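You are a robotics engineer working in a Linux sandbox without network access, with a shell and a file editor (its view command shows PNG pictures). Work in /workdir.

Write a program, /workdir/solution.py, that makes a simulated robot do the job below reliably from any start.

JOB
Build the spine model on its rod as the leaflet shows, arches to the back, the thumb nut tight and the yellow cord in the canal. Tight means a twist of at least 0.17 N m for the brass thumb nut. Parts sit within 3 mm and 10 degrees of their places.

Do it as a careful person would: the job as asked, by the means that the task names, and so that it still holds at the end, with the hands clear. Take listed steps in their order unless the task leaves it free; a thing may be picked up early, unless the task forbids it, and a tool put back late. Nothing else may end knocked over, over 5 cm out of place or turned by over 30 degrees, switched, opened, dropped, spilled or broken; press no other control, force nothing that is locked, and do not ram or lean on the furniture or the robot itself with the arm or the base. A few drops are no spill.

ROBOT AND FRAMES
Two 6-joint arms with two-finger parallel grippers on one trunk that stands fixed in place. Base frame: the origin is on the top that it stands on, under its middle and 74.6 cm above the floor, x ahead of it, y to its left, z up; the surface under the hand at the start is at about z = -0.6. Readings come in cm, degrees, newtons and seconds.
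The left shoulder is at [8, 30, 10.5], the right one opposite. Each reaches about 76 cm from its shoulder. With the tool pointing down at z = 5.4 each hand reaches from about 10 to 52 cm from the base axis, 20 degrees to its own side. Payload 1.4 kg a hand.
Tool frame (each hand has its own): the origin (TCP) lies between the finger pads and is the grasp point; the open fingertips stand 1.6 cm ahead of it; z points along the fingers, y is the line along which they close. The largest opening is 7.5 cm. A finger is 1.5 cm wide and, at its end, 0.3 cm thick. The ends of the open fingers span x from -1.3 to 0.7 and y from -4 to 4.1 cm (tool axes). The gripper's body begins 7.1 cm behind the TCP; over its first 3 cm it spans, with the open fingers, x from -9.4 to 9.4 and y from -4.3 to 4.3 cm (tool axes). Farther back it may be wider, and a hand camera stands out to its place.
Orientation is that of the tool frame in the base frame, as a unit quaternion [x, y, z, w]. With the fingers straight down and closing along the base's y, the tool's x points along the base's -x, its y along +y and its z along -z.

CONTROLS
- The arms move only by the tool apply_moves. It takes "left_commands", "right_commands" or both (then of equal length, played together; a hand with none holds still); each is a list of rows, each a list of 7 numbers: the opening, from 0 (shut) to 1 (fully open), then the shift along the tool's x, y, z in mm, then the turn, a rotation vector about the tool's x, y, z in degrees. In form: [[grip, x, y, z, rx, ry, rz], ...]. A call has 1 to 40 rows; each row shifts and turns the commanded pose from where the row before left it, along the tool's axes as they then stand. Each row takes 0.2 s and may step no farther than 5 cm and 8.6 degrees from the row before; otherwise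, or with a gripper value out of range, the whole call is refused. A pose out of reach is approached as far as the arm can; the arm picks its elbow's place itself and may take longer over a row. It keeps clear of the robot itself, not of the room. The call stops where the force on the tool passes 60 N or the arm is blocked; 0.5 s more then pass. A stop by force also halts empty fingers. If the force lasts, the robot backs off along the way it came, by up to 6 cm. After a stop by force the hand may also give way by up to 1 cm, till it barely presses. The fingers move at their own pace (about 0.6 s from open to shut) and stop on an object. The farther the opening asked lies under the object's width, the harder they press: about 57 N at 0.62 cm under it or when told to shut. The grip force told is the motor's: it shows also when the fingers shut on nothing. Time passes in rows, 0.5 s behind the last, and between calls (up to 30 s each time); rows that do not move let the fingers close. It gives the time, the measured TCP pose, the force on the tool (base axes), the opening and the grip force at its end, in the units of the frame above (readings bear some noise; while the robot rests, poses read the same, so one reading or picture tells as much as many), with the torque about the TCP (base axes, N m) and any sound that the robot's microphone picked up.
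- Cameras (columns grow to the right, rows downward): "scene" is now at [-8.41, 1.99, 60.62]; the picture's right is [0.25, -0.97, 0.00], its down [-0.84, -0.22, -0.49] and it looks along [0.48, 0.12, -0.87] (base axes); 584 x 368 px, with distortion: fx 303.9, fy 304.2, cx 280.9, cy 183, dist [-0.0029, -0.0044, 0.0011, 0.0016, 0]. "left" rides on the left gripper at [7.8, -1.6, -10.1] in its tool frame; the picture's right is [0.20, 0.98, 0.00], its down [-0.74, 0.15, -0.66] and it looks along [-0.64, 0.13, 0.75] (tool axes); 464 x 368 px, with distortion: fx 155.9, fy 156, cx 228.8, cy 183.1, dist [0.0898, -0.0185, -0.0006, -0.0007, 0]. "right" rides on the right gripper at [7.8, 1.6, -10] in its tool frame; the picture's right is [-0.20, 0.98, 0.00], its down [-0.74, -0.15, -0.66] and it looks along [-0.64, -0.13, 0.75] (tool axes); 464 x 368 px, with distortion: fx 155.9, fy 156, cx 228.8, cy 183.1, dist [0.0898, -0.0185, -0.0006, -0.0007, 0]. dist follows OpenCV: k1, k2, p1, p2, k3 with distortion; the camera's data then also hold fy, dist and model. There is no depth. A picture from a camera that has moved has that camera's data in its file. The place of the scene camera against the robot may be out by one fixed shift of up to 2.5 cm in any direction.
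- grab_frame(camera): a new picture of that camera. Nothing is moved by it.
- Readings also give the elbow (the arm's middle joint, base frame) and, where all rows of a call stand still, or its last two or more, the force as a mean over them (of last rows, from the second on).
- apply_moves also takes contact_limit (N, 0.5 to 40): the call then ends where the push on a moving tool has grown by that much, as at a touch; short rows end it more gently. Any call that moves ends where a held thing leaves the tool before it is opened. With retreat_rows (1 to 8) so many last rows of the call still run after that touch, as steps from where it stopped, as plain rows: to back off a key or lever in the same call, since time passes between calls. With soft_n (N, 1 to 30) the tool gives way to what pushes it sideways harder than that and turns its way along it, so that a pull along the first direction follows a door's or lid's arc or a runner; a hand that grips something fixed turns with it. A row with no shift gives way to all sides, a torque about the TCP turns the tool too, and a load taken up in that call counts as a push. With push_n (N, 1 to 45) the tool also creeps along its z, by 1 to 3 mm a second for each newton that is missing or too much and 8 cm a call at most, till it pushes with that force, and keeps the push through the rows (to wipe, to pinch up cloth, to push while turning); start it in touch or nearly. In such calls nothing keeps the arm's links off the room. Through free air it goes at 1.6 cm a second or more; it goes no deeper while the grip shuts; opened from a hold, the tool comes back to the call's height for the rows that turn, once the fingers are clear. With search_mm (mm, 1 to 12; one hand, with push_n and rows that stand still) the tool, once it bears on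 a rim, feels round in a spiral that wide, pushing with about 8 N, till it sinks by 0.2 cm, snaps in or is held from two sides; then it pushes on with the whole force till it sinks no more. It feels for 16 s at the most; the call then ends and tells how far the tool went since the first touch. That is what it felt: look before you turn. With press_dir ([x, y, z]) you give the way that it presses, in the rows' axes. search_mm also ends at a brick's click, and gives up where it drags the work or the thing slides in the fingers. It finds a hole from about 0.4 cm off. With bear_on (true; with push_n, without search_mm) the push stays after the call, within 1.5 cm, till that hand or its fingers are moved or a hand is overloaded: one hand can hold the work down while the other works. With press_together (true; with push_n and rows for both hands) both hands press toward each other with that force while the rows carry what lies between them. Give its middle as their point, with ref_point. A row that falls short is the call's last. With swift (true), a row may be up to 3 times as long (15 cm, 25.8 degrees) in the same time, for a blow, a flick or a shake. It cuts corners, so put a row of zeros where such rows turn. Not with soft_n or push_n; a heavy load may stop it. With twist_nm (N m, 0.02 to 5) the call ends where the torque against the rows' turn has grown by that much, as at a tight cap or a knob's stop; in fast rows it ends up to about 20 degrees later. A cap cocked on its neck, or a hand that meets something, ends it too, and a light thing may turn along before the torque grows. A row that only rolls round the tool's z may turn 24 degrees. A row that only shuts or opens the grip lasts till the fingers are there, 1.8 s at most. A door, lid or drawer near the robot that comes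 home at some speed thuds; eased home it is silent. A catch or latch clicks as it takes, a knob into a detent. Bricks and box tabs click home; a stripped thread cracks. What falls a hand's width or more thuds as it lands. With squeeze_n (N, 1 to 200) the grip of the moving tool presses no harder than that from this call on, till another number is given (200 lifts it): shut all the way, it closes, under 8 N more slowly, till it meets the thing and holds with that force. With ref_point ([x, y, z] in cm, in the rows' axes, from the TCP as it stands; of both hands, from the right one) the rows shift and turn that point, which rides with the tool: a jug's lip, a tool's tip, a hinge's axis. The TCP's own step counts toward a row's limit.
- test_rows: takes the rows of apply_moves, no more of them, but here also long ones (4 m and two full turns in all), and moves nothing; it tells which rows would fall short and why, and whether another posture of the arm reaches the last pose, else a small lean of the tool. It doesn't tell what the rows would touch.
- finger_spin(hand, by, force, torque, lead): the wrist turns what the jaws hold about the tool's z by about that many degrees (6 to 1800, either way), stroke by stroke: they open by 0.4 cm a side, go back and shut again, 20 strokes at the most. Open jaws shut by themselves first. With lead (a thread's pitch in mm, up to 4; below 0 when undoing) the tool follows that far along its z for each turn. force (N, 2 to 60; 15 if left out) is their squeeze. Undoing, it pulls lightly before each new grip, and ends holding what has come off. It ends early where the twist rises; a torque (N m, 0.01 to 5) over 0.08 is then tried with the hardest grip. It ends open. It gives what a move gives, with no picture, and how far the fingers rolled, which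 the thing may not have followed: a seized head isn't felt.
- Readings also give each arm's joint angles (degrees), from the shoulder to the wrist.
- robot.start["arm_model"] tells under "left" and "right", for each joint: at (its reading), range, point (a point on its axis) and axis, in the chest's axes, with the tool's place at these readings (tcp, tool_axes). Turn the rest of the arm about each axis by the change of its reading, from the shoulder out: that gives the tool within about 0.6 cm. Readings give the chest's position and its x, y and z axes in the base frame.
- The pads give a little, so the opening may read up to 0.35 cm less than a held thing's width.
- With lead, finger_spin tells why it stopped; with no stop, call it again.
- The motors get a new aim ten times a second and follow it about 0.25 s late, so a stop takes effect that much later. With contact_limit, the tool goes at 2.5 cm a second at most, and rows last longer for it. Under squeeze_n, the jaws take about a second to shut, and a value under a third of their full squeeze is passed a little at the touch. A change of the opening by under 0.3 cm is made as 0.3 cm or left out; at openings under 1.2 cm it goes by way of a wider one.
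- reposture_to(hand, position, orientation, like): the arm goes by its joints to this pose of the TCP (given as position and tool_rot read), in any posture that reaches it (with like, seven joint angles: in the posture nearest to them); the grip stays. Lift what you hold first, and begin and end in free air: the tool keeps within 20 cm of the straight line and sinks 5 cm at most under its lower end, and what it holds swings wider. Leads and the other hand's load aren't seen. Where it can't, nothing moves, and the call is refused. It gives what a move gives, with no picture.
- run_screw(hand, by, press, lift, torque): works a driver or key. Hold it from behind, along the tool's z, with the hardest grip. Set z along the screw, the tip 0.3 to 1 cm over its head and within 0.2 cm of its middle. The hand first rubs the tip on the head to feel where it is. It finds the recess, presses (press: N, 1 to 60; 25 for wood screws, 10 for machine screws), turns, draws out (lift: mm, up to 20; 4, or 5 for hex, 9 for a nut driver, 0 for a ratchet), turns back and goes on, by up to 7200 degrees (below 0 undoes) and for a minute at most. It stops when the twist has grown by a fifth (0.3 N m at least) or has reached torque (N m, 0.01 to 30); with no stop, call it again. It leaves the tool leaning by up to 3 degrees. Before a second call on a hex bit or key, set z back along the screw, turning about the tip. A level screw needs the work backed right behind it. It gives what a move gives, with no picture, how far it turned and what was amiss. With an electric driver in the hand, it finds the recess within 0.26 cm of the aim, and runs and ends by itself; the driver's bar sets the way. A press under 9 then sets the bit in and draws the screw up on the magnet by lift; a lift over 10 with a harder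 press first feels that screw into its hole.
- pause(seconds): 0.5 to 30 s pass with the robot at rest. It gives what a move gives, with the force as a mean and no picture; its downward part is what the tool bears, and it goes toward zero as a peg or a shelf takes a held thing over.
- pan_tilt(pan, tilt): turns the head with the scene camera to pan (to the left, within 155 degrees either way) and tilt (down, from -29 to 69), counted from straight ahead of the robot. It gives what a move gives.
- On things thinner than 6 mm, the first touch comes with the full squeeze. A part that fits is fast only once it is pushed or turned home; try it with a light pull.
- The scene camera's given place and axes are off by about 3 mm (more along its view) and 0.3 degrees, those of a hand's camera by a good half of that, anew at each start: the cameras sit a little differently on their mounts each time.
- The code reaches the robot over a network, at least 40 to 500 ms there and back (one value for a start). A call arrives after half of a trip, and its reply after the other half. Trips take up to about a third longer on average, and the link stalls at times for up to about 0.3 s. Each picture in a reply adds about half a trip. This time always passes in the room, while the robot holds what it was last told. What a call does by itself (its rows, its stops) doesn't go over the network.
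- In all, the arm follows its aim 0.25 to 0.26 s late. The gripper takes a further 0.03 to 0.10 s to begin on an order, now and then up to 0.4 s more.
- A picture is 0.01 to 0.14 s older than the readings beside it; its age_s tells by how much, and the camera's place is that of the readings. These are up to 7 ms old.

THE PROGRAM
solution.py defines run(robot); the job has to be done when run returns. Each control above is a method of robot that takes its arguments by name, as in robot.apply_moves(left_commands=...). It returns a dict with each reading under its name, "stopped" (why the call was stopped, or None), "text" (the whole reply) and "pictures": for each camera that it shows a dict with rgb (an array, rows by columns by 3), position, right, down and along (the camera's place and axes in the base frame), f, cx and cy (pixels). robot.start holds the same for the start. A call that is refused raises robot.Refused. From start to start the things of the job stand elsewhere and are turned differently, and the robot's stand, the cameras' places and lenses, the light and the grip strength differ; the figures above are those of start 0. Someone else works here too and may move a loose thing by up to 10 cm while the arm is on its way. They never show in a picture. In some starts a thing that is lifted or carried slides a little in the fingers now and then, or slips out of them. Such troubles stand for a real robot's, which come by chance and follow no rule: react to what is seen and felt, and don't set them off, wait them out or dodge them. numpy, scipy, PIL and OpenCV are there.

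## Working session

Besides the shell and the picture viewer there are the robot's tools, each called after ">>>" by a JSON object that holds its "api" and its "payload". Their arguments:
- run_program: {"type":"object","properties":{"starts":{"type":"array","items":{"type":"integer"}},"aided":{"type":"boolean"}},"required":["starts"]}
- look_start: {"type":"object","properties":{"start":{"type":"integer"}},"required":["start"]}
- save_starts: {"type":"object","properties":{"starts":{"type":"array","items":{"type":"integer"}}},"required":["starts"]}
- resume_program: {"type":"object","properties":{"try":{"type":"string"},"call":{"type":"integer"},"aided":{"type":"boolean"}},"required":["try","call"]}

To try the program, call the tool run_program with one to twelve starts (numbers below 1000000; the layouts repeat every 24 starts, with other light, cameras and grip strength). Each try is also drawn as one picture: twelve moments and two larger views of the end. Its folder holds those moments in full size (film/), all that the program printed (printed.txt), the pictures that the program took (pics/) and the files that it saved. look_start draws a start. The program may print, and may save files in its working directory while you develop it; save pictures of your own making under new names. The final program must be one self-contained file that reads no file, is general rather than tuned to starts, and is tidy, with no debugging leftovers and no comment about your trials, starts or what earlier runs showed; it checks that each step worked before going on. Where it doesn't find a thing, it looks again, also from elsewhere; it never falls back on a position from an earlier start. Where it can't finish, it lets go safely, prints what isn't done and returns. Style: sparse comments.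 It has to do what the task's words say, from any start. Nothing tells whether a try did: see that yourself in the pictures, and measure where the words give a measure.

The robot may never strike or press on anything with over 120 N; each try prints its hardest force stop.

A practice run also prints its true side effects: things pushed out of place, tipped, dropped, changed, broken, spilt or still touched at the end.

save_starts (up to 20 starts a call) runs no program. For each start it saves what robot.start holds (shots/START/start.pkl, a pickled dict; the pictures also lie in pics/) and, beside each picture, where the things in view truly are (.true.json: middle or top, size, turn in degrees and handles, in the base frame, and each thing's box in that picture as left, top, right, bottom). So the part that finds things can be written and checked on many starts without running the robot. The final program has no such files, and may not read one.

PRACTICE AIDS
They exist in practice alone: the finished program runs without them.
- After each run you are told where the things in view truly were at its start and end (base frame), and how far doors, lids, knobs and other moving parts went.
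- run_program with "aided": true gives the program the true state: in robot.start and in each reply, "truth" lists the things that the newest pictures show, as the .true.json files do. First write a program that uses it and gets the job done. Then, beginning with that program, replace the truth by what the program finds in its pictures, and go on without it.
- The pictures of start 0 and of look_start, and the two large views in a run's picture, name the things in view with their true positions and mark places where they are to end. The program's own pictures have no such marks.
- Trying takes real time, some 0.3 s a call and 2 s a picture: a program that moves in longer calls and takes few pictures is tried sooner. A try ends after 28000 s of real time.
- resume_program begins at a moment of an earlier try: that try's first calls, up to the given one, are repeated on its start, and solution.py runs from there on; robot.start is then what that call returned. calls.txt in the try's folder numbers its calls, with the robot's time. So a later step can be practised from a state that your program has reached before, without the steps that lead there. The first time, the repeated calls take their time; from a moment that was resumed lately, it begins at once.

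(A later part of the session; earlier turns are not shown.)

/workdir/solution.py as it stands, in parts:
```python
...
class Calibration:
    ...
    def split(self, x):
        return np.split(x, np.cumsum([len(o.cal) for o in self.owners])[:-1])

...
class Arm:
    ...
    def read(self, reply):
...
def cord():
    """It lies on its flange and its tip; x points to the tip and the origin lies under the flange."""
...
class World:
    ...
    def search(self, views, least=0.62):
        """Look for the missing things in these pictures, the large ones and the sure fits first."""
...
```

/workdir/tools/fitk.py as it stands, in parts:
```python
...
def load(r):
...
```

```bash
cd /workdir && cat tools/endst.py && cat tools/w.py | head -60 && cat dbg.py && cat x8.py && cat mk.sh rs.sh && ls -d runs/*/D.pkl | wc -l && grep -n "def release" -A22 solution.py && grep -n "def hover" -A25 solution.py && grep -n "CORD_SLOPE" solution.py
```

```text
import sys,glob,pickle,numpy as np
for n in sys.argv[1:]:
    d=sorted(glob.glob(f'/workdir/runs/*_start{n}'))[-1];D=pickle.load(open(d+'/D.pkl','rb'))
    last={}
    for t,L in D['truth']:
        for x in L:last[x['name']]=(t,x)
    def g(k):return next((v for a,v in last.items() if k in a),None)
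    st=g('stand');nut=g('nut');c=g('cord model')
    ys=[g(k+' ti')[1]['yaw']+90 for k in('red','orange','yellow','green','blue','purple')]
    sy=st[1]['yaw'] if st else np.nan
    sy=(sy+45)%90-45
    e=np.array(c[1]['centre'])-nut[1]['centre'];a=np.radians(sy)
    print(n,'stand',sy,'@',int(st[0]) if st else None,'vert',np.round(np.array(ys)-sy).astype(int),'cord %.2f %.2f'%(e[0]*np.cos(a)+e[1]*np.sin(a),e[1]*np.cos(a)-e[0]*np.sin(a)),c[1]['tilt'],c[1]['yaw'],c[1]['centre'])
import sys,pickle,json,glob,os,time
for _f in sorted(glob.glob('/workdir/src/[a-w]_*.py')):exec(compile(open(_f).read(),_f,'exec'))
np.set_printoptions(suppress=True,precision=2,linewidth=170)
def mont(ims,cols,out='v/a.png'):
    H=max(i.shape[0] for i in ims);W=max(i.shape[1] for i in ims)
    M=np.zeros(((len(ims)+cols-1)//cols*H,cols*W,3),np.uint8)
    for k,i in enumerate(ims):
        if i.ndim==2:i=np.dstack([i]*3)
        M[k//cols*H:k//cols*H+i.shape[0],k%cols*W:k%cols*W+i.shape[1]]=i
    cv2.imwrite(out,M[:,:,::-1])
def warp(cam,P,img=None):
    uv=cam.project(P).astype(np.float32);return cv2.remap(cam.rgb if img is None else img,uv[...,0],uv[...,1],cv2.INTER_CUBIC)
def ld(f):return pickle.load(open(f,'rb'))
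def thing(t):
    n=t['name'];k=next((k for k in ('holder','stand','leaflet','disc','collar','nut','cord',*TIPS) if k in n.split()),None);c=vec(*t['centre'][:2],0);y=t['yaw']+90
    if k is None or k=='stand' and 'spine' not in n:return None
    if k in TIPS:c=c-heading(y)*(t['size'][1]-VERTEBRAE[k][1])/2
    if k=='stand':c=c-heading(y)*1.25
    if k=='cord':c=c-heading(y)*2.4
    return Thing(k,c,y)
def draw(v,things,s=2,col=(255,0,255),im=None):
    im=cv2.resize(v.rgb,None,fx=s,fy=s,interpolation=cv2.INTER_CUBIC) if im is None else im
    for t in things:
        for pts,l in t.shape.solids:
            uv=(v.project(pts@turn(2,t.yaw).T+t.p)+.5)*s-.5;cv2.polylines(im,[cv2.convexHull((uv*16).astype(np.int32))],True,col,1,cv2.LINE_AA,4)
    return im
def crop(v,t,size=300,others=()):
    uv=v.project(t.shape.points@turn(2,t.yaw).T+t.p);c=(uv.min(0)+uv.max(0))/2;s=min(size/(np.ptp(uv,axis=0).max()*1.15+6),8)
    im=cv2.getRectSubPix(draw(v,[t,*others],s),(size,size),tuple(map(float,(c+.5)*s)));cv2.putText(im,'%s %.2f'%(t.kind,t.score),(2,12),0,.45,(255,255,0));return im
def load_run(name,call=None):
    d=sorted(glob.glob(f'/workdir/runs/*{name}'))[-1];D=ld(d+'/D.pkl')
    ch={s:Chain(D['start'],s) for s in('left','right')};ch['scene']=Head()
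    Ss=sorted(glob.glob(d+'/S*.pkl'),key=lambda f:int(os.path.basename(f)[1:-4]));S=ld(d+f'/S{call}.pkl' if call else Ss[0]) if Ss else None
    if S:
        for k,c in zip(('left','right','scene'),S['cals']):ch[k].cal=c
    V=[]
    for p in D['pics']:
        v=View(dict(p['pic'],rgb=cv2.imdecode(p['pic']['rgb'],1)),ch[p['side']],p['q'],p['play'],p['opening']);v.t=p['t'];v.side=p['side']
        balls=np.vstack([np.c_[Body(ch[s],7.5).centres(q),Body(ch[s],7.5).radii] for s,q in zip(('left','right'),p['qs']) if s!=p['side']])
        v.robot=frame_blocks(ch['left'],12.0),balls*[1,1,1,1.25];V.append(v)
    W=World.__new__(World);W.knocks=[]
    if S:
        W.middle,W.yaw,W.refuted,W.things=S['middle'],S['yaw'],[],[]
        for t in S['things']:x=Thing.__new__(Thing);x.__dict__.update(t);W.things.append(x)
    return D,V,W,ch
def job(name,call=None):
    D,V,W,ch=load_run(name,call)
    class R:start=D['start'];Refused=Exception
    j=Builder(R);j.calibration.adopt(np.concatenate([ch[k].cal for k in('left','right','scene')]));j.world=W;j.builder=j.arms[0];j.D,j.V=D,V
    for v in V:v.owner=dict(zip(('left','right','scene'),j.calibration.owners))[v.side]
    for a in j.arms:a.q=a.aim=a.goal=PARK
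    return j
def scatter(P,title,w=380,h=280):
    im=np.full((h,w,3),255,np.uint8);xy=np.array([p[:2] for p in P],float);lo,hi=xy.min(0),xy.max(0)
    f=lambda x,y:(int(35+(x-lo[0])/(hi[0]-lo[0])*(w-45)),int(h-20-(y-lo[1])/(hi[1]-lo[1])*(h-40)))
    for a in(0,1):
        st=10**np.floor(np.log10((hi[a]-lo[a])/1.6))
        for t in np.arange(np.ceil(lo[a]/st),hi[a]/st)*st:
            p,q=(f(t,lo[1]),f(t,hi[1])) if a==0 else (f(lo[0],t),f(hi[0],t));cv2.line(im,p,q,(225,225,225));cv2.putText(im,f'{t:.2g}',(p[0]-10,h-5) if a==0 else (0,p[1]+4),0,.35,(0,0,0))
    for p in P:cv2.circle(im,f(*p[:2]),2 if len(p)<4 or p[3] else 3,p[2],-1 if len(p)<4 or p[3] else 1)


import pickle,time,traceback
np.set_printoptions(suppress=True,precision=2,linewidth=220)
PICS=[];TRUTH=[];MOV=[];NOW=[0];JOB=[]
def say(*a):print(f'{NOW[0]:.0f}',*[round(float(x),2) if isinstance(x,(float,np.floating)) else x for x in a],flush=True)
class Spy:
    def __init__(s,r):s.r=r;s.start=r.start;s.Refused=r.Refused;s.n=0;TRUTH.append((0,r.start.get('truth') or []))
    def __getattr__(s,k):
        def call(**kw):
            s.n+=1;d=getattr(s.r,k)(**kw);NOW[0]=d.get('clock',NOW[0])
            if d.get('truth') and k=='grab_frame':TRUTH.append((NOW[0],d['truth']))
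            d['yaws']=[next((t['yaw'] for t in d.get('truth') or [] if n in t['name']),np.nan) for n in('nut','purple','spine stand')]
            d['stack']=[t for t in d.get('truth') or [] if t['centre'][2]>4.5 and any(n in t['name'] for n in('disc','vert','collar','nut'))]
            if k!='grab_frame':
                MOV.append((s.n,k,kw,{a:b for a,b in d.items() if a not in('pictures','text','truth')}))
                extra=[l for l in d['text'].split('\n') if l and not l.startswith(('clock','left_','right_','chest','head','left joints','right joints'))]
                if extra and k=='apply_moves' or d['stopped']:say('  !!',s.n,d['stopped'],extra)
            return d
        return call
_view=View.__init__
def _v(s,picture,owner,q=None,play=0.0,opening=0.0):
    _view(s,picture,owner,q,play,opening);j=JOB[0];s.index=len(PICS)
    PICS.append(dict(pic=dict(picture,rgb=cv2.imencode('.png',picture['rgb'])[1]),side='scene' if q is None else 'left' if owner.mirror>0 else 'right',q=q,play=play,opening=opening,t=NOW[0],qs=[a.q for a in j.arms],cal=owner.cal.copy()))
View.__init__=_v
def true(kind,p):
    c=[t for t in TRUTH[-1][1] if kind in t['name'].split() and 'holder' not in t['name']]
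    if c:t=min(c,key=lambda t:norm(t['centre']-p));return np.array(t['centre']),t['yaw'],t.get('tilt')
def save(j):pickle.dump(dict(cals=[o.cal for o in j.calibration.owners],things=[vars(t) for t in j.world.things],middle=j.world.middle,yaw=j.world.yaw,top=j.top,mids=[a.middle for a in j.arms],builder=j.builder and j.builder.side,n=j.robot.n),open(f'S{j.robot.n}.pkl','wb'))
def hook(cls,name,after=None,before=None):
    f=getattr(cls,name)
    def g(s,*a,**k):
        if before:before(s,*a)
        r=f(s,*a,**k)
        if after:after(s,r,*a)
        return r
    setattr(cls,name,g)
def things(s):return ' '.join(f'{t.kind[:3]}({t.p[0]:.0f},{t.p[1]:.0f}){t.score:.2f}' for t in s.world.things)+f' missing {s.world.missing()}'
hook(Rig,'__init__',lambda s,r,*a:JOB.append(s))
hook(Rig,'survey',lambda s,r:say('survey',things(s)))
hook(Rig,'calibrate',lambda s,r,*a:say('cal',[s.calibration.shared(a.chain) for a in s.arms],len(s.calibration.pairs),len(s.calibration.marks),*[a.middle[1] for a in s.arms]))
hook(Rig,'explore',lambda s,r:say('explored',things(s)),lambda s:say('explore',s.world.missing()))
hook(Builder,'prepare',lambda s,r:say('prepared',s.builder.side,s.stand.p,s.stand.yaw,things(s)))
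hook(Handler,'inspect',lambda s,r,t,g,a:say(' look',len(PICS)-1,t.kind,r,t.p[:2],(t.p-s._p)[:2],t.yaw,t.score,true(t.kind,t.p)),lambda s,t,*a:setattr(s,'_p',t.p))
hook(Handler,'pick',lambda s,r,t,g:say(' pick',t.kind,g.arm.side,g.twist,g.tilt,'open',g.arm.opening,'off',s.held.offset-g.pose(t.p,t.yaw)[1].T@(t.p-g.pose(t.p,t.yaw)[0])))
hook(Handler,'put',lambda s,r,p,y:say(' put',p[:2],y))
hook(Arm,'hover',lambda s,r,p,rot,off,tol:say('  hover',s.robot.n-s._n,'at',(s.carried(off)-JOB[0].stand.p)@turn(2,JOB[0].stand.yaw),'err',p-s.carried(off),'bias',s.bias),lambda s,*a:setattr(s,'_n',s.robot.n))
hook(Builder,'slide',lambda s,r,z:say('  seat',(s.builder.carried(s.held.offset)-s.stand.p)@turn(2,s.stand.yaw),s.top,s.builder.reply[s.builder.side+'_ft_force']))
for _n in('mount','tighten','lay_cord'):hook(Builder,_n,None,lambda s,*a,n=_n:(say('==',n,*a[:1],'call',s.robot.n),save(s)))
_run=run
def main(robot):_run(robot)
def run(robot):
    try:main(Spy(robot))
    except Exception:print(traceback.format_exc())
    say('end',time.process_time())
    pickle.dump(dict(pics=PICS,truth=TRUTH,mov=MOV,start={k:v for k,v in robot.start.items() if k!='pictures'}),open('D.pkl','wb'));print(' '*3000)

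_loc=locate
def locate(v,m,g,*a):
    r=_loc(v,m,g,*a)
    if a==(11,):say('  track',g.kind,g.p[:2],r.p[:2],r.score)
    if a==(11,32) and r.score>.6 and (norm(r.p-g.p)>.8 or abs(r.yaw-g.yaw)>2):say('  stand',(r.p-g.p)[:2],r.yaw-g.yaw,r.score)
    return r
hook(Builder,'find_rod',lambda s,r:say('rod',s.stand.p,s.stand.p-s._p),lambda s:setattr(s,'_p',s.stand.p.copy()))
hook(Builder,'snug',lambda s,r,*a:say('snug',max(r)))
hook(Builder,'probe',lambda s,r,p,rot,off,*a:say('  probe',r,(p-s.stand.p)@turn(2,s.stand.yaw),(s.builder.carried(off)-s.stand.p)@turn(2,s.stand.yaw)))
hook(Builder,'gauge',lambda s,r,*a:say('gauge',r))
def after(s,r,*a):
    s.builder.view()
    if not a:say('final',*[(t['name'][:9],t['centre'],t['yaw'],t.get('tilt')) for t in TRUTH[-1][1] if any(n in t['name'] for n in('cord model','nut','purple'))])
hook(Builder,'mount',after);hook(Builder,'lay_cord',after)
def traced(n):
    f=getattr(Builder,n)
    def g(s,*a):
        try:return f(s,*a)
        except Trouble:raise
        except Exception:print(traceback.format_exc());raise
    setattr(Builder,n,g)
for _n in('prepare','mount','tighten','lay_cord','recover','rest'):traced(_n)
def tell(j,label):
    j.builder.view();j.scene();T={t['name']:t for _,L in TRUTH[-2:] for t in L};c,n=T.get('spinal cord model'),T.get('brass thumb nut')
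    sy=[t['yaw'] for _,L in TRUTH for t in L if 'stand' in t['name']]
    if c and n and sy:say('CORD',label,(np.array(c['centre'])-n['centre'])@turn(2,(sy[-1]+45)%90-45),c['tilt'],c['yaw'],j.builder.opening)
_cc=Builder.centre_cord
def cc(j):
    tell(j,'dropped');arm,stand=j.builder,j.stand;jw=arm.jaws
    def jaws(w,**k):
        jw(w,**k)
        if not w:tell(j,' pinched')
    arm.jaws=jaws
    _cc(j);tell(j,'A');j.robot.pause(seconds=20);tell(j,'A+20')
    rot,corner=attitude(stand.yaw,46),vec(0.7,0,1.6)+arm.middle
    place=stand.p+(CORD_PLACE+0.25)*heading(stand.yaw)+(FLANGE_SEAT+1.2)*UP
    arm.hover(place,rot,corner,0.07);arm.jaws(0,squeeze_n=25);arm.shift(0.7*UP,step=.3);tell(j,' lifted');arm.shift(-0.9*UP,step=.2);tell(j,' set')
    arm.jaws(3.4);arm.shift(4*UP,step=.8);j.robot.pause(seconds=10);tell(j,'B')
Builder.centre_cord=cc
#!/bin/sh
cd /workdir; cat src/[a-w]_*.py "$@" > solution.py; python3 -c "import ast;ast.parse(open('solution.py').read())"
#!/bin/sh
# rs.sh RUN STATECALL script.py : solution.py that starts from a saved state; script defines go(j)
cd /workdir; python3 - "$@" > /tmp/rs.py <<'P'
import sys,glob,base64
d=sorted(glob.glob(f'/workdir/runs/*{sys.argv[1]}'))[-1]
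print('import base64\nS=pickle.loads(base64.b64decode(%r))'%base64.b64encode(open(f'{d}/S{sys.argv[2]}.pkl','rb').read()))
print('''def main(robot):
    j=Builder(robot);j.calibration.adopt(np.concatenate(S['cals']))
    W=j.world=World.__new__(World);W.knocks=[];W.middle,W.yaw,W.refuted,W.things=S['middle'],S['yaw'],[],[]
    for t in S['things']:x=Thing('disc',[0,0,0]);x.__dict__.update(t);W.things.append(x)
    j.builder=j.arms[S['builder']=='right']
    for a,m in zip(j.arms,S.get('mids',[])):a.middle=m
    for a in j.arms:a.sync();a.grip=min(a.opening/7.5,1)
    go(j)''')
P
./mk.sh dbg.py /tmp/rs.py $3
159
1615:    def release(self, p, yaw, play=1.3):
1616-        held, arm = self.held, self.held.grip.arm
1617-        held.thing.p, held.thing.yaw = p, yaw
1618-        self.world.things.append(held.thing)
1619-        self.held = None
1620-        arm.jaws(arm.opening + play)
1621-
1622-    def easiest_spot(self, *grips):
1623-        thing = self.held.thing
1624-        spots, crowding = self.free_spots(thing)
1625-        if len(grips) > 1:
1626-            crowding = crowding + np.roll(crowding, len(YAWS) // 2, 1)
1627-        efforts = crowding + sum(self.effort(thing, grip, spots, YAWS) for grip in grips)
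1628-        spot, yaw = np.unravel_index(efforts.argmin(), efforts.shape)
1629-        return (spots[spot, 0], YAWS[yaw]) if np.isfinite(efforts.min()) else (thing.p, thing.yaw)
1630-
1631-    def check_face(self, thing):
1632-        """Look from several sides whether a fallen vertebra has landed upside down."""
1633-        views = []
1634-        for _ in range(3):
1635-            views.append(self.look(self.builder, thing, self.builder.q, views))
1636-        self.fallen.remove(thing.kind)
1637-        self.inverted.discard(thing.kind)
580:    def hover(self, point, rot, offset, tolerance):
581-        """Bring the tool's point offset onto point, repeating one approach from above till it lands well."""
582-        for _ in range(5):
583-            path = self.chain.joints(point - rot @ offset + self.bias + np.outer([1.5, 0.8, 0.3, 0], UP), rot)
584-            path[0] -= [0.5, 0, 0, 0, 0.8, 0.8]
585-            self.follow(path)
586-            error = point - self.carried(offset)
587-            self.bias = np.clip(self.bias + 0.8 * error, -0.7, 0.7)
588-            if norm(error * [1, 1, 0.4]) < tolerance:
589-                break
590-
591-    def bear(self, q, point, force, torque):
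592-        """Go to a posture while the hand, held fast, exerts this force at point and this torque."""
593-        p, rot = self.chain.pose(q + np.eye(7, 6, -1))
594-        axes = to_rotvec(rot[1:] @ rot[0].T)
595-        levers = (np.degrees(p[1:] - p[0]) + np.cross(axes, point - p[0])) / 100
596-        self.follow([q + np.degrees((levers @ force + axes @ torque) / self.STIFFNESS)])
597-        self.goal = q
598-
599-    def carried(self, offset):
600-        p, rot = self.pose()
601-        return p + rot @ offset
602-
603-    def jaws(self, width, **options):
604-        self.grip, self.lost = min(width / self.SPAN, 1.0), False
605-        self.send(self.aim[None], **options)
621:CORD_SLOPE = 9.0
682:    solids = [(points @ turn(1, 90 + CORD_SLOPE).T + 1.2 * UP, label) for points, label in [(shaft, SIDE), (knob, SIDE), (flange, HOLE), *lit]]
1925:        flange, along = held.offset + held.axes @ (1.2 * UP), held.axes @ turn(1, CORD_SLOPE)[:, 0]
```

```bash
cd /workdir && cat > tools/cordstat.py <<'E'
import sys,glob,pickle,re,numpy as np
from multiprocessing import Pool
def one(d):
    try:
        txt=open(d+'/printed.txt').read()
        if 'gauge' not in txt or ' final ' not in txt:return
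        D=pickle.load(open(d+'/D.pkl','rb'));last={}
        for t,L in D['truth']:
            for x in L:last[x['name']]=(t,x)
        g=lambda k:next((v for a,v in last.items() if k in a),None)
        st=g('spine stand');nut=g('nut');c=g('cord model')
        if not(c and nut and st) or c[1]['centre'][2]<18:return
        ys=np.array([g(k+' ti')[1]['yaw']+90 for k in('red','orange','yellow','green','blue','purple')])
        sy=(st[1]['yaw']+45)%90-45
        e=np.array(c[1]['centre'])-nut[1]['centre'];a=np.radians(sy)
        side=re.search(r'prepared (\w+)',txt)[1][0]
        h=re.findall(r'hover \d+ at \[([^\]]*)\]',txt)[-1].split()
        ga=float(re.findall(r'gauge ([\d.]+)',txt)[-1]);pk=re.findall(r'pick cord (\w+) (\S+) (\S+) open (\S+)',txt)[-1]
        return dict(run=d[5:],side=side,age=int(D['truth'][-1][0]-st[0]),tw=np.round(ys-sy).astype(int),x=e[0]*np.cos(a)+e[1]*np.sin(a),y=e[1]*np.cos(a)-e[0]*np.sin(a),z=e[2],tilt=c[1].get('tilt'),yaw=c[1]['yaw']-sy,h=list(map(float,h)),ga=ga,pk=pk,c=c[1],sy=sy,nut=nut[1]['centre'])
    except Exception as e:return print(d,repr(e))
if __name__=='__main__':
    R=[r for r in Pool(4).map(one,[d[:-6] for d in sorted(glob.glob('runs/*/D.pkl')) if int(d[5:8]) in(36,37,38,40,54,58,60,61,63,64,65,66,67)]) if r]
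    pickle.dump(R,open('v/cord.pkl','wb'));print(R[0]['c'])
    for r in sorted(R,key=lambda r:(r['side'],r['tw'][3:].mean())):print(r['run'][:3],r['run'][9:],r['side'],'age',r['age'],r['tw'],'x %.2f y %+.2f z %.2f'%(r['x'],r['y'],r['z']),'tilt',r['tilt'],'yaw',r['yaw'],'hov',r['h'][:2],'g',r['ga'],*r['pk'][1:])
E
time python3 tools/cordstat.py; sed -n 668,690p solution.py; sed -n 1366,1445p solution.py
```

```text
{'name': 'spinal cord model', 'centre': [37.3, 13.8, 21.5], 'size': [2.4, 2.4, 9.2], 'yaw': -88.0, 'tilt': 3, 'foot_top_z': [16.8, 26.2]}
058 209 l age 43 [-1 -2 -2 -3 -4 -6] x 2.70 y +0.13 z -4.30 tilt 4 yaw 116.0 hov [2.78, -0.02] g 2.16 180 -8 1.1
058 220 l age 38 [-2 -3 -2 -4 -4 -4] x 2.72 y +0.16 z -4.40 tilt 4 yaw -82.0 hov [2.78, 0.04] g 2.17 180 -8 1.09
061 291 l age 70 [-1 -2 -2 -3 -3 -3] x 2.81 y +0.10 z -4.30 tilt 3 yaw 100.0 hov [2.8, 0.01] g 2.41 180 -8 1.09
061 298 l age 49 [ 1 -1 -2 -2 -3 -4] x 2.91 y +0.16 z -4.40 tilt 5 yaw 119.0 hov [2.86, -0.03] g 2.58 180 -8 1.1
036 54 l age 0 [-1 -1 -1 -2 -3 -3] x 2.82 y +0.04 z -4.30 tilt 4 yaw 100.0 hov [2.82, -0.05] g 2.69 180 -8 1.09
054 204 l age 56 [-2 -3 -2 -2 -2 -4] x 2.71 y +0.16 z -4.40 tilt 4 yaw 45.0 hov [2.71, 0.05] g 2.24 180 -8 1.1
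058 221 l age 38 [-1 -1 -2 -3 -2 -3] x 2.77 y -0.37 z -4.40 tilt 5 yaw 102.0 hov [2.8, -0.06] g 2.42 180 -8 1.09
060 250 l age 48 [ 0  0 -1 -2 -3 -2] x 2.91 y +0.16 z -4.30 tilt 4 yaw 100.0 hov [2.84, 0.01] g 2.23 180 -8 1.06
061 286 l age 54 [-1 -2 -1 -2 -2 -3] x 2.76 y +0.17 z -4.40 tilt 3 yaw 102.0 hov [2.81, 0.01] g 2.22 180 -8 1.08
066 291 l age 44 [ 0 -1  0 -2 -3 -2] x 2.81 y +0.10 z -4.30 tilt 3 yaw 98.0 hov [2.83, -0.03] g 2.31 180 -8 1.09
066 318 l age 43 [ 0  0 -1 -2 -2 -2] x 2.90 y +0.15 z -4.30 tilt 4 yaw 98.0 hov [2.87, 0.02] g 2.41 180 -8 1.09
054 202 l age 32 [-2 -1 -1 -2  0 -2] x 2.60 y +0.25 z -4.40 tilt 4 yaw 100.0 hov [2.84, 0.05] g 2.41 180 -8 1.1
058 202 l age 36 [-2 -2 -3 -1 -1 -2] x 2.71 y +0.13 z -4.30 tilt 2 yaw 98.0 hov [2.61, -0.06] g 2.6 180 -8 1.1
061 287 l age 37 [ 0 -1 -2 -1 -2 -1] x 2.93 y +0.01 z -4.30 tilt 2 yaw 81.0 hov [2.82, 0.05] g 2.69 180 -8 1.09
037 82 l age 0 [ 0  0  0 -1 -2  0] x 2.80 y +0.24 z -4.30 tilt 3 yaw 80.0 hov [2.82, 0.05] g 2.32 180 -8 1.1
060 244 l age 40 [-1  0  0 -1 -1 -1] x 2.70 y +0.20 z -4.30 tilt 3 yaw 134.0 hov [2.74, -0.01] g 2.16 180 -20 1.08
060 253 l age 42 [-1 -2 -3 -1 -1 -1] x 2.70 y +0.22 z -4.30 tilt 3 yaw 102.0 hov [2.83, 0.02] g 2.37 180 -8 1.08
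060 263 l age 31 [ 0  0 -2 -1 -1 -1] x 2.90 y +0.21 z -4.30 tilt 4 yaw 82.0 hov [2.81, 0.03] g 2.39 180 -8 1.09
066 342 l age 39 [-1 -2 -2 -2 -1  0] x 2.75 y -0.31 z -4.40 tilt 6 yaw 52.0 hov [2.92, 0.0] g 2.43 180 -8 1.1
054 200 l age 39 [-1 -1  1 -1  0 -1] x 2.81 y -0.22 z -4.30 tilt 5 yaw 81.0 hov [2.81, -0.11] g 2.43 180 -8 1.1
058 215 l age 40 [ 0  1 -1 -1  0 -1] x 2.94 y -0.14 z -4.40 tilt 3 yaw 98.0 hov [2.84, 0.02] g 2.41 180 -8 1.07
037 70 l age 0 [-1  0  0  0  0 -1] x 2.81 y +0.34 z -4.30 tilt 4 yaw 194.0 hov [2.85, 0.13] g 2.4 180 -8 1.08
061 268 l age 42 [ -1  -2 180  -1   0   0] x 2.80 y -0.30 z -4.30 tilt 5 yaw 147.0 hov [2.74, -0.03] g 2.46 180 -8 1.08
037 76 l age 0 [ 0  0  0 -1  1  0] x 2.80 y +0.20 z -4.30 tilt 2 yaw 134.0 hov [2.83, -0.02] g 1.63 180 -20 1.08
038 104 l age 0 [1 1 1 0 0 0] x 2.70 y +0.32 z -4.30 tilt 4 yaw 102.0 hov [2.78, -0.01] g 2.41 180 -8 1.12
038 112 l age 0 [0 0 0 0 0 0] x 2.79 y +0.30 z -4.30 tilt 4 yaw 83.0 hov [2.84, -0.04] g 2.46 180 -8 1.08
040 109 l age 0 [ 0  1 -1  0  0  0] x 2.58 y +0.31 z -4.40 tilt 3 yaw 101.0 hov [2.77, 0.01] g 2.42 180 -8 1.08
058 214 l age 33 [ 0  0  0  1 -1  0] x 2.90 y -0.18 z -4.30 tilt 5 yaw 80.0 hov [2.78, 0.05] g 2.69 180 -8 1.07
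058 219 l age 31 [1 0 0 0 0 1] x 2.89 y +0.25 z -4.40 tilt 4 yaw 102.0 hov [2.78, -0.05] g 2.4 180 -8 1.08
058 225 l age 39 [0 1 0 0 0 1] x 2.82 y +0.24 z -4.30 tilt 3 yaw 103.0 hov [2.78, 0.06] g 2.14 180 -8 1.08
058 229 l age 37 [0 0 2 0 0 1] x 2.93 y +0.06 z -4.40 tilt 3 yaw 99.0 hov [2.76, -0.04] g 2.4 180 -8 1.08
060 274 l age 32 [1 0 0 1 0 1] x 2.84 y -0.06 z -4.30 tilt 4 yaw 78.0 hov [2.84, 0.0] g 2.38 180 -8 1.09
061 300 l age 30 [1 1 1 0 0 2] x 2.90 y -0.00 z -4.30 tilt 3 yaw 47.0 hov [2.74, 0.0] g 2.47 180 -8 1.09
066 341 l age 60 [0 1 1 0 2 0] x 2.93 y +0.11 z -3.20 tilt 15 yaw 108.0 hov [2.69, -0.23] g 2.4 180 -8 1.11
040 108 l age 0 [-1  0  1  0  1  2] x 2.79 y -0.20 z -4.30 tilt 6 yaw 95.0 hov [2.81, -0.03] g 2.21 180 -8 1.09
061 310 l age 45 [ 0 -1  0  1  0  2] x 2.96 y +0.12 z -4.30 tilt 3 yaw 104.0 hov [2.84, 0.18] g 2.57 180 -8 1.15
038 96 l age 0 [0 1 0 1 1 2] x 2.86 y -0.00 z -4.40 tilt 2 yaw 81.0 hov [2.77, -0.06] g 2.48 180 -8 1.06
060 252 l age 45 [ 0 -1  0  1  2  1] x 2.70 y -0.14 z -4.30 tilt 4 yaw 44.0 hov [2.73, -0.0] g 1.94 180 -8 1.08
036 53 l age 0 [0 1 1 2 1 3] x 3.00 y +0.17 z -4.30 tilt 3 yaw -81.0 hov [2.76, -0.0] g 2.31 180 -8 1.08
058 222 l age 34 [0 0 1 2 2 2] x 2.76 y +0.49 z -4.40 tilt 4 yaw 82.0 hov [2.75, 0.02] g 2.35 180 -8 1.08
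066 315 l age 37 [ 0 -1  1  1  3  2] x 2.61 y +0.31 z -4.40 tilt 2 yaw 101.0 hov [2.72, 0.09] g 2.39 180 -8 1.08
061 295 r age 38 [-1 -1 -2 -3 -2 -4] x 2.93 y +0.09 z -4.30 tilt 6 yaw 101.0 hov [2.82, -0.07] g 2.58 180 -8 1.08
061 302 r age 46 [ 0 -1 -2 -3 -2 -4] x 2.90 y -0.15 z -4.40 tilt 4 yaw 96.0 hov [2.79, 0.01] g 2.35 180 -8 1.08
038 98 r age 0 [ 0 -2 -1 -2 -2 -3] x 2.90 y -0.05 z -4.40 tilt 3 yaw 79.0 hov [2.83, -0.04] g 2.29 180 -8 1.08
060 278 r age 38 [-2 -2  0 -3  0 -3] x 2.74 y +0.17 z -4.40 tilt 4 yaw 104.0 hov [2.79, 0.05] g 2.43 180 -8 1.09
061 282 r age 44 [ 1  1 -1 -1 -2 -2] x 2.80 y +0.10 z -4.40 tilt 4 yaw 101.0 hov [2.81, 0.04] g 2.55 180 -20 1.1
060 234 r age 34 [ 0 -1 -2 -2  0 -1] x 2.59 y +0.28 z -4.40 tilt 3 yaw 100.0 hov [2.79, 0.04] g 2.43 180 -20 1.08
040 127 r age 0 [ 0 -1 -1 -1 -1  0] x 2.78 y -0.29 z -4.40 tilt 6 yaw 100.0 hov [2.75, -0.02] g 2.43 180 -8 1.09
040 138 r age 0 [-2 -2 -2 -2  0  0] x 2.91 y +0.00 z -4.40 tilt 3 yaw 80.0 hov [2.74, -0.02] g 2.92 180 -20 1.09
058 223 r age 40 [ 0  0  1 -2  0  0] x 2.83 y +0.11 z -4.40 tilt 2 yaw 101.0 hov [2.81, 0.01] g 2.75 180 -8 1.09
061 326 r age 34 [-1  0  0 -1  0 -1] x 2.73 y +0.31 z -4.40 tilt 4 yaw 105.0 hov [2.79, -0.04] g 2.36 180 -8 1.09
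058 227 r age 34 [ 1  0  0 -1  0  1] x 2.79 y -0.30 z -4.40 tilt 5 yaw 97.0 hov [2.82, -0.05] g 2.38 180 -8 1.08
060 230 r age 42 [ 0  0 -1 -2  2  0] x 2.80 y -0.14 z -4.30 tilt 4 yaw 60.0 hov [2.83, -0.06] g 2.37 180 -8 1.08
040 110 r age 0 [0 1 0 0 1 0] x 2.69 y -0.28 z -4.30 tilt 4 yaw 95.0 hov [2.83, -0.02] g 2.36 180 -8 1.09
060 247 r age 43 [ 0  1 -1  0  0  1] x 2.70 y -0.18 z -4.40 tilt 5 yaw 101.0 hov [2.8, 0.04] g 2.36 180 -8 1.09
054 206 r age 37 [0 0 0 0 3 0] x 2.80 y -0.14 z -4.30 tilt 4 yaw 97.0 hov [2.82, -0.04] g 2.41 180 -8 1.1
037 68 r age 0 [ 0 -1  0  0  2  3] x 2.81 y -0.19 z -4.30 tilt 6 yaw 57.0 hov [2.8, -0.08] g 2.61 180 -8 1.07
def ring(depth, width, height, hole, colours):
    flat = depth < width
    solids = prism(depth, width, 0, height, 2.4 if flat else 2) + [(oval(*hole, height, 20 if flat else 2), HOLE)]
    blocks = [block((0, 0), height, half=(0, (width - depth) / 2), radius=depth / 2)]
    return Shape(solids, colours, blocks, width, height, 180 if flat else 0)


def cord():
    """It lies on its flange and its tip; x points to the tip and the origin lies under the flange."""
    def piece(*rings):
        return np.vstack([oval(size, size, along) for along, size in rings])

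    flange, shaft, knob = piece((-0.15, 2.4), (0.15, 2.4)), piece((0.2, 1.1), (5.5, 0.95), (7.0, 0.25)), piece((-2.15, 1.25), (-0.2, 1.25))
    lit = [(points[-points[:, 0] > 0.6 * abs(points[:, 1])], TOP) for points in (shaft, knob)]
    solids = [(points @ turn(1, 90 + CORD_SLOPE).T + 1.2 * UP, label) for points, label in [(shaft, SIDE), (knob, SIDE), (flange, HOLE), *lit]]
    blocks = [block((3.4, 0), 1.5, half=(3.2, 0), radius=0.5), block((0, 0), 2.4, half=(0, 0.9), radius=0.3),
              block((-0.8, 0), 2.2, half=(0.7, 0), radius=0.7)]
    return Shape(solids, [(190, 170, 100), (110, 90, 40), (130, 105, 45)], blocks, 1.3, 1.2)


def stand():
    wings = [(blob(1.7, (0.6, y * 2.2, 3.6), (0.8, y * 4.0, 3.7)), EXTRA) for y in (-1, 1)]
    solids = (prism(15, 17, 0, PLATE_TOP, 60, 1.25) + wings + [(blob(1.6, (3.0, 0, 3.6)), EXTRA)]
RISE = 4.5
LEAST_TILT = -38  # beyond it the gripper's body meets the table
KNOB, SPINE, HOOK = (-1.55, 0, 1.4), (5.9, 0, 1.1), (CANAL - 0.2, 0, 1.1)
YAWS = np.arange(0.0, 360, 15)
DEEPER = {"nut": 0.25, "collar": 0.2}  # how far the fingertips reach past the middle


class Grip:
    """A way to hold a kind of part: across its body, or by a thin handle at a point of its own frame."""

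    def __init__(self, arm, kind, twist, tilt, lean=0, handle=None, floor=0.0, back=0.0):
        self.arm, self.kind, self.twist, self.tilt = arm, kind, twist, tilt
        self.rot = attitude(twist, tilt) @ turn(0, lean)
        self.cost = abs(tilt) / 40 + abs(lean) / 10 + abs(wrap(twist, 90)) / 15 + 2 * bool(handle)
        if kind == "cord" and abs(twist) < 90:
            self.cost += max(20 - tilt, 0) / 3  # the fingers' broad side would meet the flange
        if kind == "disc" and 33 < abs(wrap(twist, 180)) < 68:
            self.cost += 24 + tilt / 5  # gripped aslant, the oval tends to squirt out
        self.square, self.tows = twist % 180 == 0 and not lean and not handle, handle is HOOK
        forward = np.clip(tilt / 45, -1, 1)
        if handle or kind == "cord":
            self.least = self.width = 1.15 if kind == "cord" else 0.85
            self.place, lift = (handle or KNOB) - self.rot @ vec(0.3 * max(forward, 0), 0, 0.8), 0.25
        else:
            body = SHAPES[kind].solids[0][0]
            self.least, self.width = np.ptp(body[:, 0]), np.ptp(body @ heading(twist + 90))
            self.place = DEEPER.get(kind, 0) * forward * heading(twist) - self.rot @ vec(0.7 * forward, 0, 1.5)
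            lift = np.interp(tilt, (30, 55), (0.6, 1.25)) if kind in TIPS and not lean else 0.3 if kind == "nut" else 0.17
        self.opening = self.width + 1.3
        tips = self.place[2] + 1.6 * self.rot[2, 2] - abs(self.rot[2]) @ [0.7, self.opening / 2 + 0.3, 0]
        self.place += max(floor + lift - tips, 0) * UP - self.rot @ (arm.middle + (0, 0, back))

    def pose(self, p, yaw):
        return p + turn(2, yaw) @ self.place, turn(2, yaw) @ self.rot

    def joints(self, p, yaw):
        return self.arm.chain.joints(*self.pose(p, yaw))


def plain_ways(kind):
    twists = {360: (0, 180), 180: (0, 90), 0: (0,)}[SHAPES[kind].period]
    return list(itertools.product(twists, (-20, 0, 25, 50)))


def odd_ways(kind):
    tilts = (LEAST_TILT, -30, -20, 0, 12, 25, 36, 44, 51)
    if kind == "cord":
        return list(itertools.product((-25, 0, 25, 155, 180, 205), tilts, (-45, -30, -15, 0, 15, 30, 45)))
    if kind == "disc":
        return list(itertools.product((0, 14, 28, 45, 60, 73, 90, 107, 120, 135, 152, 166), tilts))
    if kind not in TIPS:
        return list(itertools.product([0], tilts, (-10, 0, 10)))
    twists = (-25, 0, 25, 155, 180, 205)
    return [*itertools.product(twists, tilts, (-14, 0, 14)), *itertools.product(twists, tilts, (-25, 0, 25), [SPINE])]


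def fine_ways(kind):
    return [(twist + a, max(tilt + b, LEAST_TILT), *more) for twist, tilt, *more in odd_ways(kind) for a in (-4, 4) for b in (-3, 0)]


class Held:
    """A part in the fingers, with its origin and its axes in the tool frame."""

    def __init__(self, thing, grip):
        p, rot = grip.arm.pose()
        self.thing, self.grip = thing, grip
        self.offset = np.where([1, 0, 1], (thing.p - p) @ rot, -grip.place @ grip.rot)  # the jaws centre it
        self.axes = rot.T @ turn(2, thing.yaw)

    def balls(self):
        points = self.thing.shape.points
        rim = points[np.unique((points @ blob(1, 0).T).argmax(0))]
        return np.c_[rim @ self.axes.T + self.offset, np.full(len(rim), 0.3)]

    def firm(self):
        return 0.85 * self.grip.least - 0.4 < self.grip.arm.opening < self.grip.width + 0.7


class Handler(Rig):
    """Picks parts up and passes them over the table until the building arm can take them the right way."""
real	0m2.303s
user	0m2.503s
sys	0m1.385s
```

```bash
cd /workdir && grep -h CORD runs/041_start*/printed.txt | cut -c1-90 | head -48; sed -n 612,667p solution.py; python3 -c "import mujoco" 2>&1 | tail -1; nproc; ls v | head -60 | tr '\n' ' '; tail -32 runs/069_start374/calls.txt | tr '\n' ';'; ls runs/069_start374/pics | tail -24 | tr '\n' ' '
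```

```text
1497 CORD dropped [ 2.74  0.12 -4.4 ] 4 82.0 2.0
1504 CORD  pinched [ 2.62  0.2  -4.3 ] 0 85.0 1.13
1508 CORD A [ 2.65  0.1  -4.4 ] 4 84.0 3.43
1529 CORD A+20 [ 2.65  0.1  -4.4 ] 4 84.0 3.43
1534 CORD  pinched [ 2.65  0.1  -4.3 ] 2 85.0 1.08
1536 CORD  lifted [ 2.65  0.1  -3.6 ] 2 85.0 1.08
1539 CORD  set [ 2.65  0.1  -4.3 ] 2 85.0 1.08
1554 CORD B [ 2.65  0.1  -4.4 ] 4 87.0 3.38
1236 CORD dropped [ 2.91 -0.16 -4.4 ] 3 73.0 1.98
1243 CORD  pinched [ 3.03 -0.07 -4.4 ] 3 71.0 1.08
1246 CORD A [ 3.01 -0.17 -4.4 ] 3 71.0 3.38
1267 CORD A+20 [ 3.01 -0.17 -4.4 ] 3 71.0 3.38
1271 CORD  pinched [ 3.03 -0.07 -4.3 ] 3 69.0 1.08
1273 CORD  lifted [ 2.9  -0.26 -3.7 ] 3 69.0 1.08
1275 CORD  set [ 2.99 -0.27 -4.3 ] 3 68.0 1.08
1289 CORD B [ 2.88 -0.35 -4.4 ] 3 68.0 3.38
1490 CORD dropped [ 2.9   0.15 -4.3 ] 4 92.0 2.0
1500 CORD  pinched [ 2.69  0.23 -4.3 ] 1 93.0 1.07
1503 CORD A [ 2.69  0.23 -4.3 ] 1 93.0 3.38
1524 CORD A+20 [ 2.69  0.23 -4.3 ] 1 93.0 3.38
1534 CORD  pinched [ 2.7   0.13 -4.3 ] 2 94.0 1.07
1536 CORD  lifted [ 2.69  0.23 -3.5 ] 2 94.0 1.07
1539 CORD  set [ 2.7   0.13 -4.3 ] 1 94.0 1.07
1553 CORD B [ 2.7   0.13 -4.3 ] 3 94.0 3.38
1725 CORD dropped [ 2.91  0.1  -4.4 ] 4 93.0 1.96
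1740 CORD  pinched [ 2.93 -0.09 -4.3 ] 3 93.0 1.08
1745 CORD A [ 2.83 -0.11 -4.4 ] 2 93.0 3.38
1768 CORD A+20 [ 2.83 -0.11 -4.4 ] 2 93.0 3.38
1777 CORD  pinched [ 2.92  0.   -4.2 ] 2 96.0 1.06
1780 CORD  lifted [ 2.81  0.09 -3.6 ] 2 96.0 1.06
1783 CORD  set [ 2.92  0.   -4.3 ] 2 97.0 1.06
1799 CORD B [ 2.91  0.1  -4.3 ] 1 97.0 3.36
1187 CORD dropped [ 2.8  0.3 -4.3] 4 100.0 2.01
1193 CORD  pinched [ 2.6  0.3 -4.3] 2 98.0 1.12
1196 CORD A [ 2.6  0.3 -4.3] 2 98.0 3.43
1218 CORD A+20 [ 2.6  0.3 -4.3] 2 98.0 3.43
1222 CORD  pinched [ 2.6  0.2 -4.3] 1 98.0 1.05
1224 CORD  lifted [ 2.6  0.2 -3.8] 1 98.0 1.05
1226 CORD  set [ 2.6  0.2 -4.3] 1 98.0 1.05
1241 CORD B [ 2.6  0.3 -4.3] 2 98.0 3.37
1440 CORD dropped [ 2.73 -0.12 -4.4 ] 6 129.0 1.98
1453 CORD  pinched [ 2.73 -0.12 -4.4 ] 6 129.0 1.12
1457 CORD A [ 2.73 -0.12 -4.4 ] 6 129.0 3.42
1478 CORD A+20 [ 2.73 -0.12 -4.4 ] 6 129.0 3.42
1484 CORD  pinched [ 2.63 -0.13 -4.4 ] 4 128.0 1.08
1486 CORD  lifted [ 2.63 -0.13 -3.9 ] 4 128.0 1.08
1488 CORD  set [ 2.73 -0.12 -4.4 ] 4 128.0 1.08
1503 CORD B [ 2.73 -0.12 -4.4 ] 6 128.0 3.38
TABLE, TOP, SIDE, HOLE, EXTRA, TIP, UNKNOWN = range(7)
BONE = np.array([205, 192, 168])
TIPS = {"red": (185, 60, 35), "orange": (195, 105, 30), "yellow": (195, 155, 40),
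        "green": (40, 130, 70), "blue": (40, 100, 185), "purple": (125, 75, 165)}
# width, depth and height of the body, and the span of the side processes
VERTEBRAE = {"red": (5.03, 3.6, 2.55, 8.6), "orange": (4.84, 3.5, 2.52, 8.8), "yellow": (4.64, 3.35, 2.46, 9.3),
             "green": (4.44, 3.2, 2.4, 8.4), "blue": (4.24, 3.1, 2.35, 7.6), "purple": (4.05, 2.95, 2.2, 5.6)}
CANAL = 2.7
PLATE_TOP, SACRUM_TOP, BAR_TOP, ROD_TOP = 1.6, 5.6, 24.35, 27.3
CORD_SLOPE = 9.0


def oval(depth, width, z, power=2.0, x=0.0):
    ray = heading(np.arange(0, 360, 9.0))
    return ray / (abs(ray) ** power).sum(1, keepdims=True) ** (1 / power) * [depth / 2, width / 2, 0] + [x, 0, z]


def prism(depth, width, low, high, power=2.0, x=0.0, paints=(SIDE, TOP)):
    top = oval(depth, width, high, power, x)
    return [(np.vstack([top, oval(depth, width, low, power, x)]), paints[0]), (top, paints[1])]


def blob(radius, *centres):
    ball = unit(np.array([v for v in itertools.product((-1.0, 0, 1), repeat=3) if any(v)]))
    return np.vstack([radius * ball + centre for centre in centres])


class Shape:
    """A thing as convex solids in painting order; x points to its back, the origin lies under its hole."""

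    def __init__(self, solids, colours, blocks, width=0.0, height=0.0, period=360):
        self.solids, self.blocks = solids, np.array(blocks, float)
        self.colours = np.array([(80, 100, 85), *colours], float)
        self.width, self.height, self.period = width, height, period
        self.points = np.vstack([points for points, _ in solids])
        self.radius = norm(self.points[:, :2]).max()


def vertebra(width, depth, height, span, tip, inverted=False):
    z = height / 2
    knob, spine = (-0.55, z + 0.5) if inverted else (0.4, z)
    half = [(0.42, 0.6, [(1.2, 1.25, 0.9), (3.4, 1.2, 0.8)]), (0.36, 0.9, [(3.5, 1.1, 0.7), (4.15, 0, 0.7)]),
            (0.45, 0.1, [(3.9, 1.95, knob), (3.9, 1.95, knob + 0.5)]),
            (0.38, 0.1, [(2.7, 1.5, 0.55), (3.1, span / 2 - 0.45, 0.55)])]
    arch = [(blob(r, *np.multiply(ridge, [1, y, 1]) + z * UP), drop) for r, drop, ridge in half for y in (-1, 1)]
    side, top = prism(depth, width, 0, height, 2.4)
    solids = [side, (oval(2, 2, 0.4, x=CANAL), SIDE), *[(np.vstack([p, p - drop * UP]), SIDE) for p, drop in arch],
              (blob(0.42, (4.7, 0, -0.2), (4.7, 0, 0.3), (6.7, 0, -0.2), (6.7, 0, 0.1)) + spine * UP, TIP),
              *[(p, EXTRA) for p, _ in arch], top, (oval(0.72, 1.02, height, 20), HOLE)]
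    blocks = [block((0, 0), height, half=(0.2, (width - depth) / 2 + 0.2), radius=depth / 2 - 0.2),
              block((3.3, 0), z + 1.2, half=(0.4, 1.7), radius=0.7),
              block((2.95, 0), z + 0.9, half=(0, span / 2 - 0.5), radius=0.5),
              block((5.6, 0), z + 0.6, half=(1.2, 0), radius=0.45)]
    return Shape(solids, [BONE, BONE * 0.45, BONE * 0.25, BONE * 0.92, tip], blocks, width, height)


2
AB.pkl R.pkl a.png b.png bad1.pkl bad2.pkl bones.pkl c.png cal11.pkl calbench.pkl cord.pkl layouts.pkl layouts_old.pkl sfm_005_start11.pkl sfm_005_start59.pkl surveys.pkl xbad0.pkl xbad1.pkl 772 1323.1 s apply_moves;773 1323.3 s grab_frame;774 1324.4 s reposture_to;775 1330.6 s apply_moves;776 1330.8 s grab_frame;777 1332.4 s apply_moves;778 1333.7 s apply_moves;779 1334.7 s apply_moves;780 1335.6 s apply_moves;781 1337.1 s apply_moves;782 1338.6 s apply_moves;783 1342.7 s apply_moves;784 1344.1 s apply_moves;785 1345.8 s apply_moves;786 1347.0 s apply_moves;787 1348.5 s apply_moves;788 1349.9 s apply_moves;789 1351.4 s apply_moves;790 1352.8 s apply_moves;791 1354.3 s apply_moves;792 1355.5 s apply_moves;793 1356.4 s apply_moves;794 1357.8 s apply_moves;795 1359.3 s apply_moves;796 1360.8 s apply_moves;797 1361.7 s apply_moves;798 1363.1 s apply_moves;799 1364.6 s apply_moves;800 1365.6 s apply_moves;801 1367.1 s apply_moves;802 1369.1 s apply_moves;803 1369.3 s grab_frame;562_scene.json 562_scene.png 779_scene.json 779_scene.png 781_right.json 781_right.png 783_right.json 783_right.png 785_right.json 785_right.png 787_right.json 787_right.png 789_right.json 789_right.png 790_scene.json 790_scene.png 793_right.json 793_right.png 804_scene.json 804_scene.png 807_right.json 807_right.png 834_scene.json 834_scene.png 
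```

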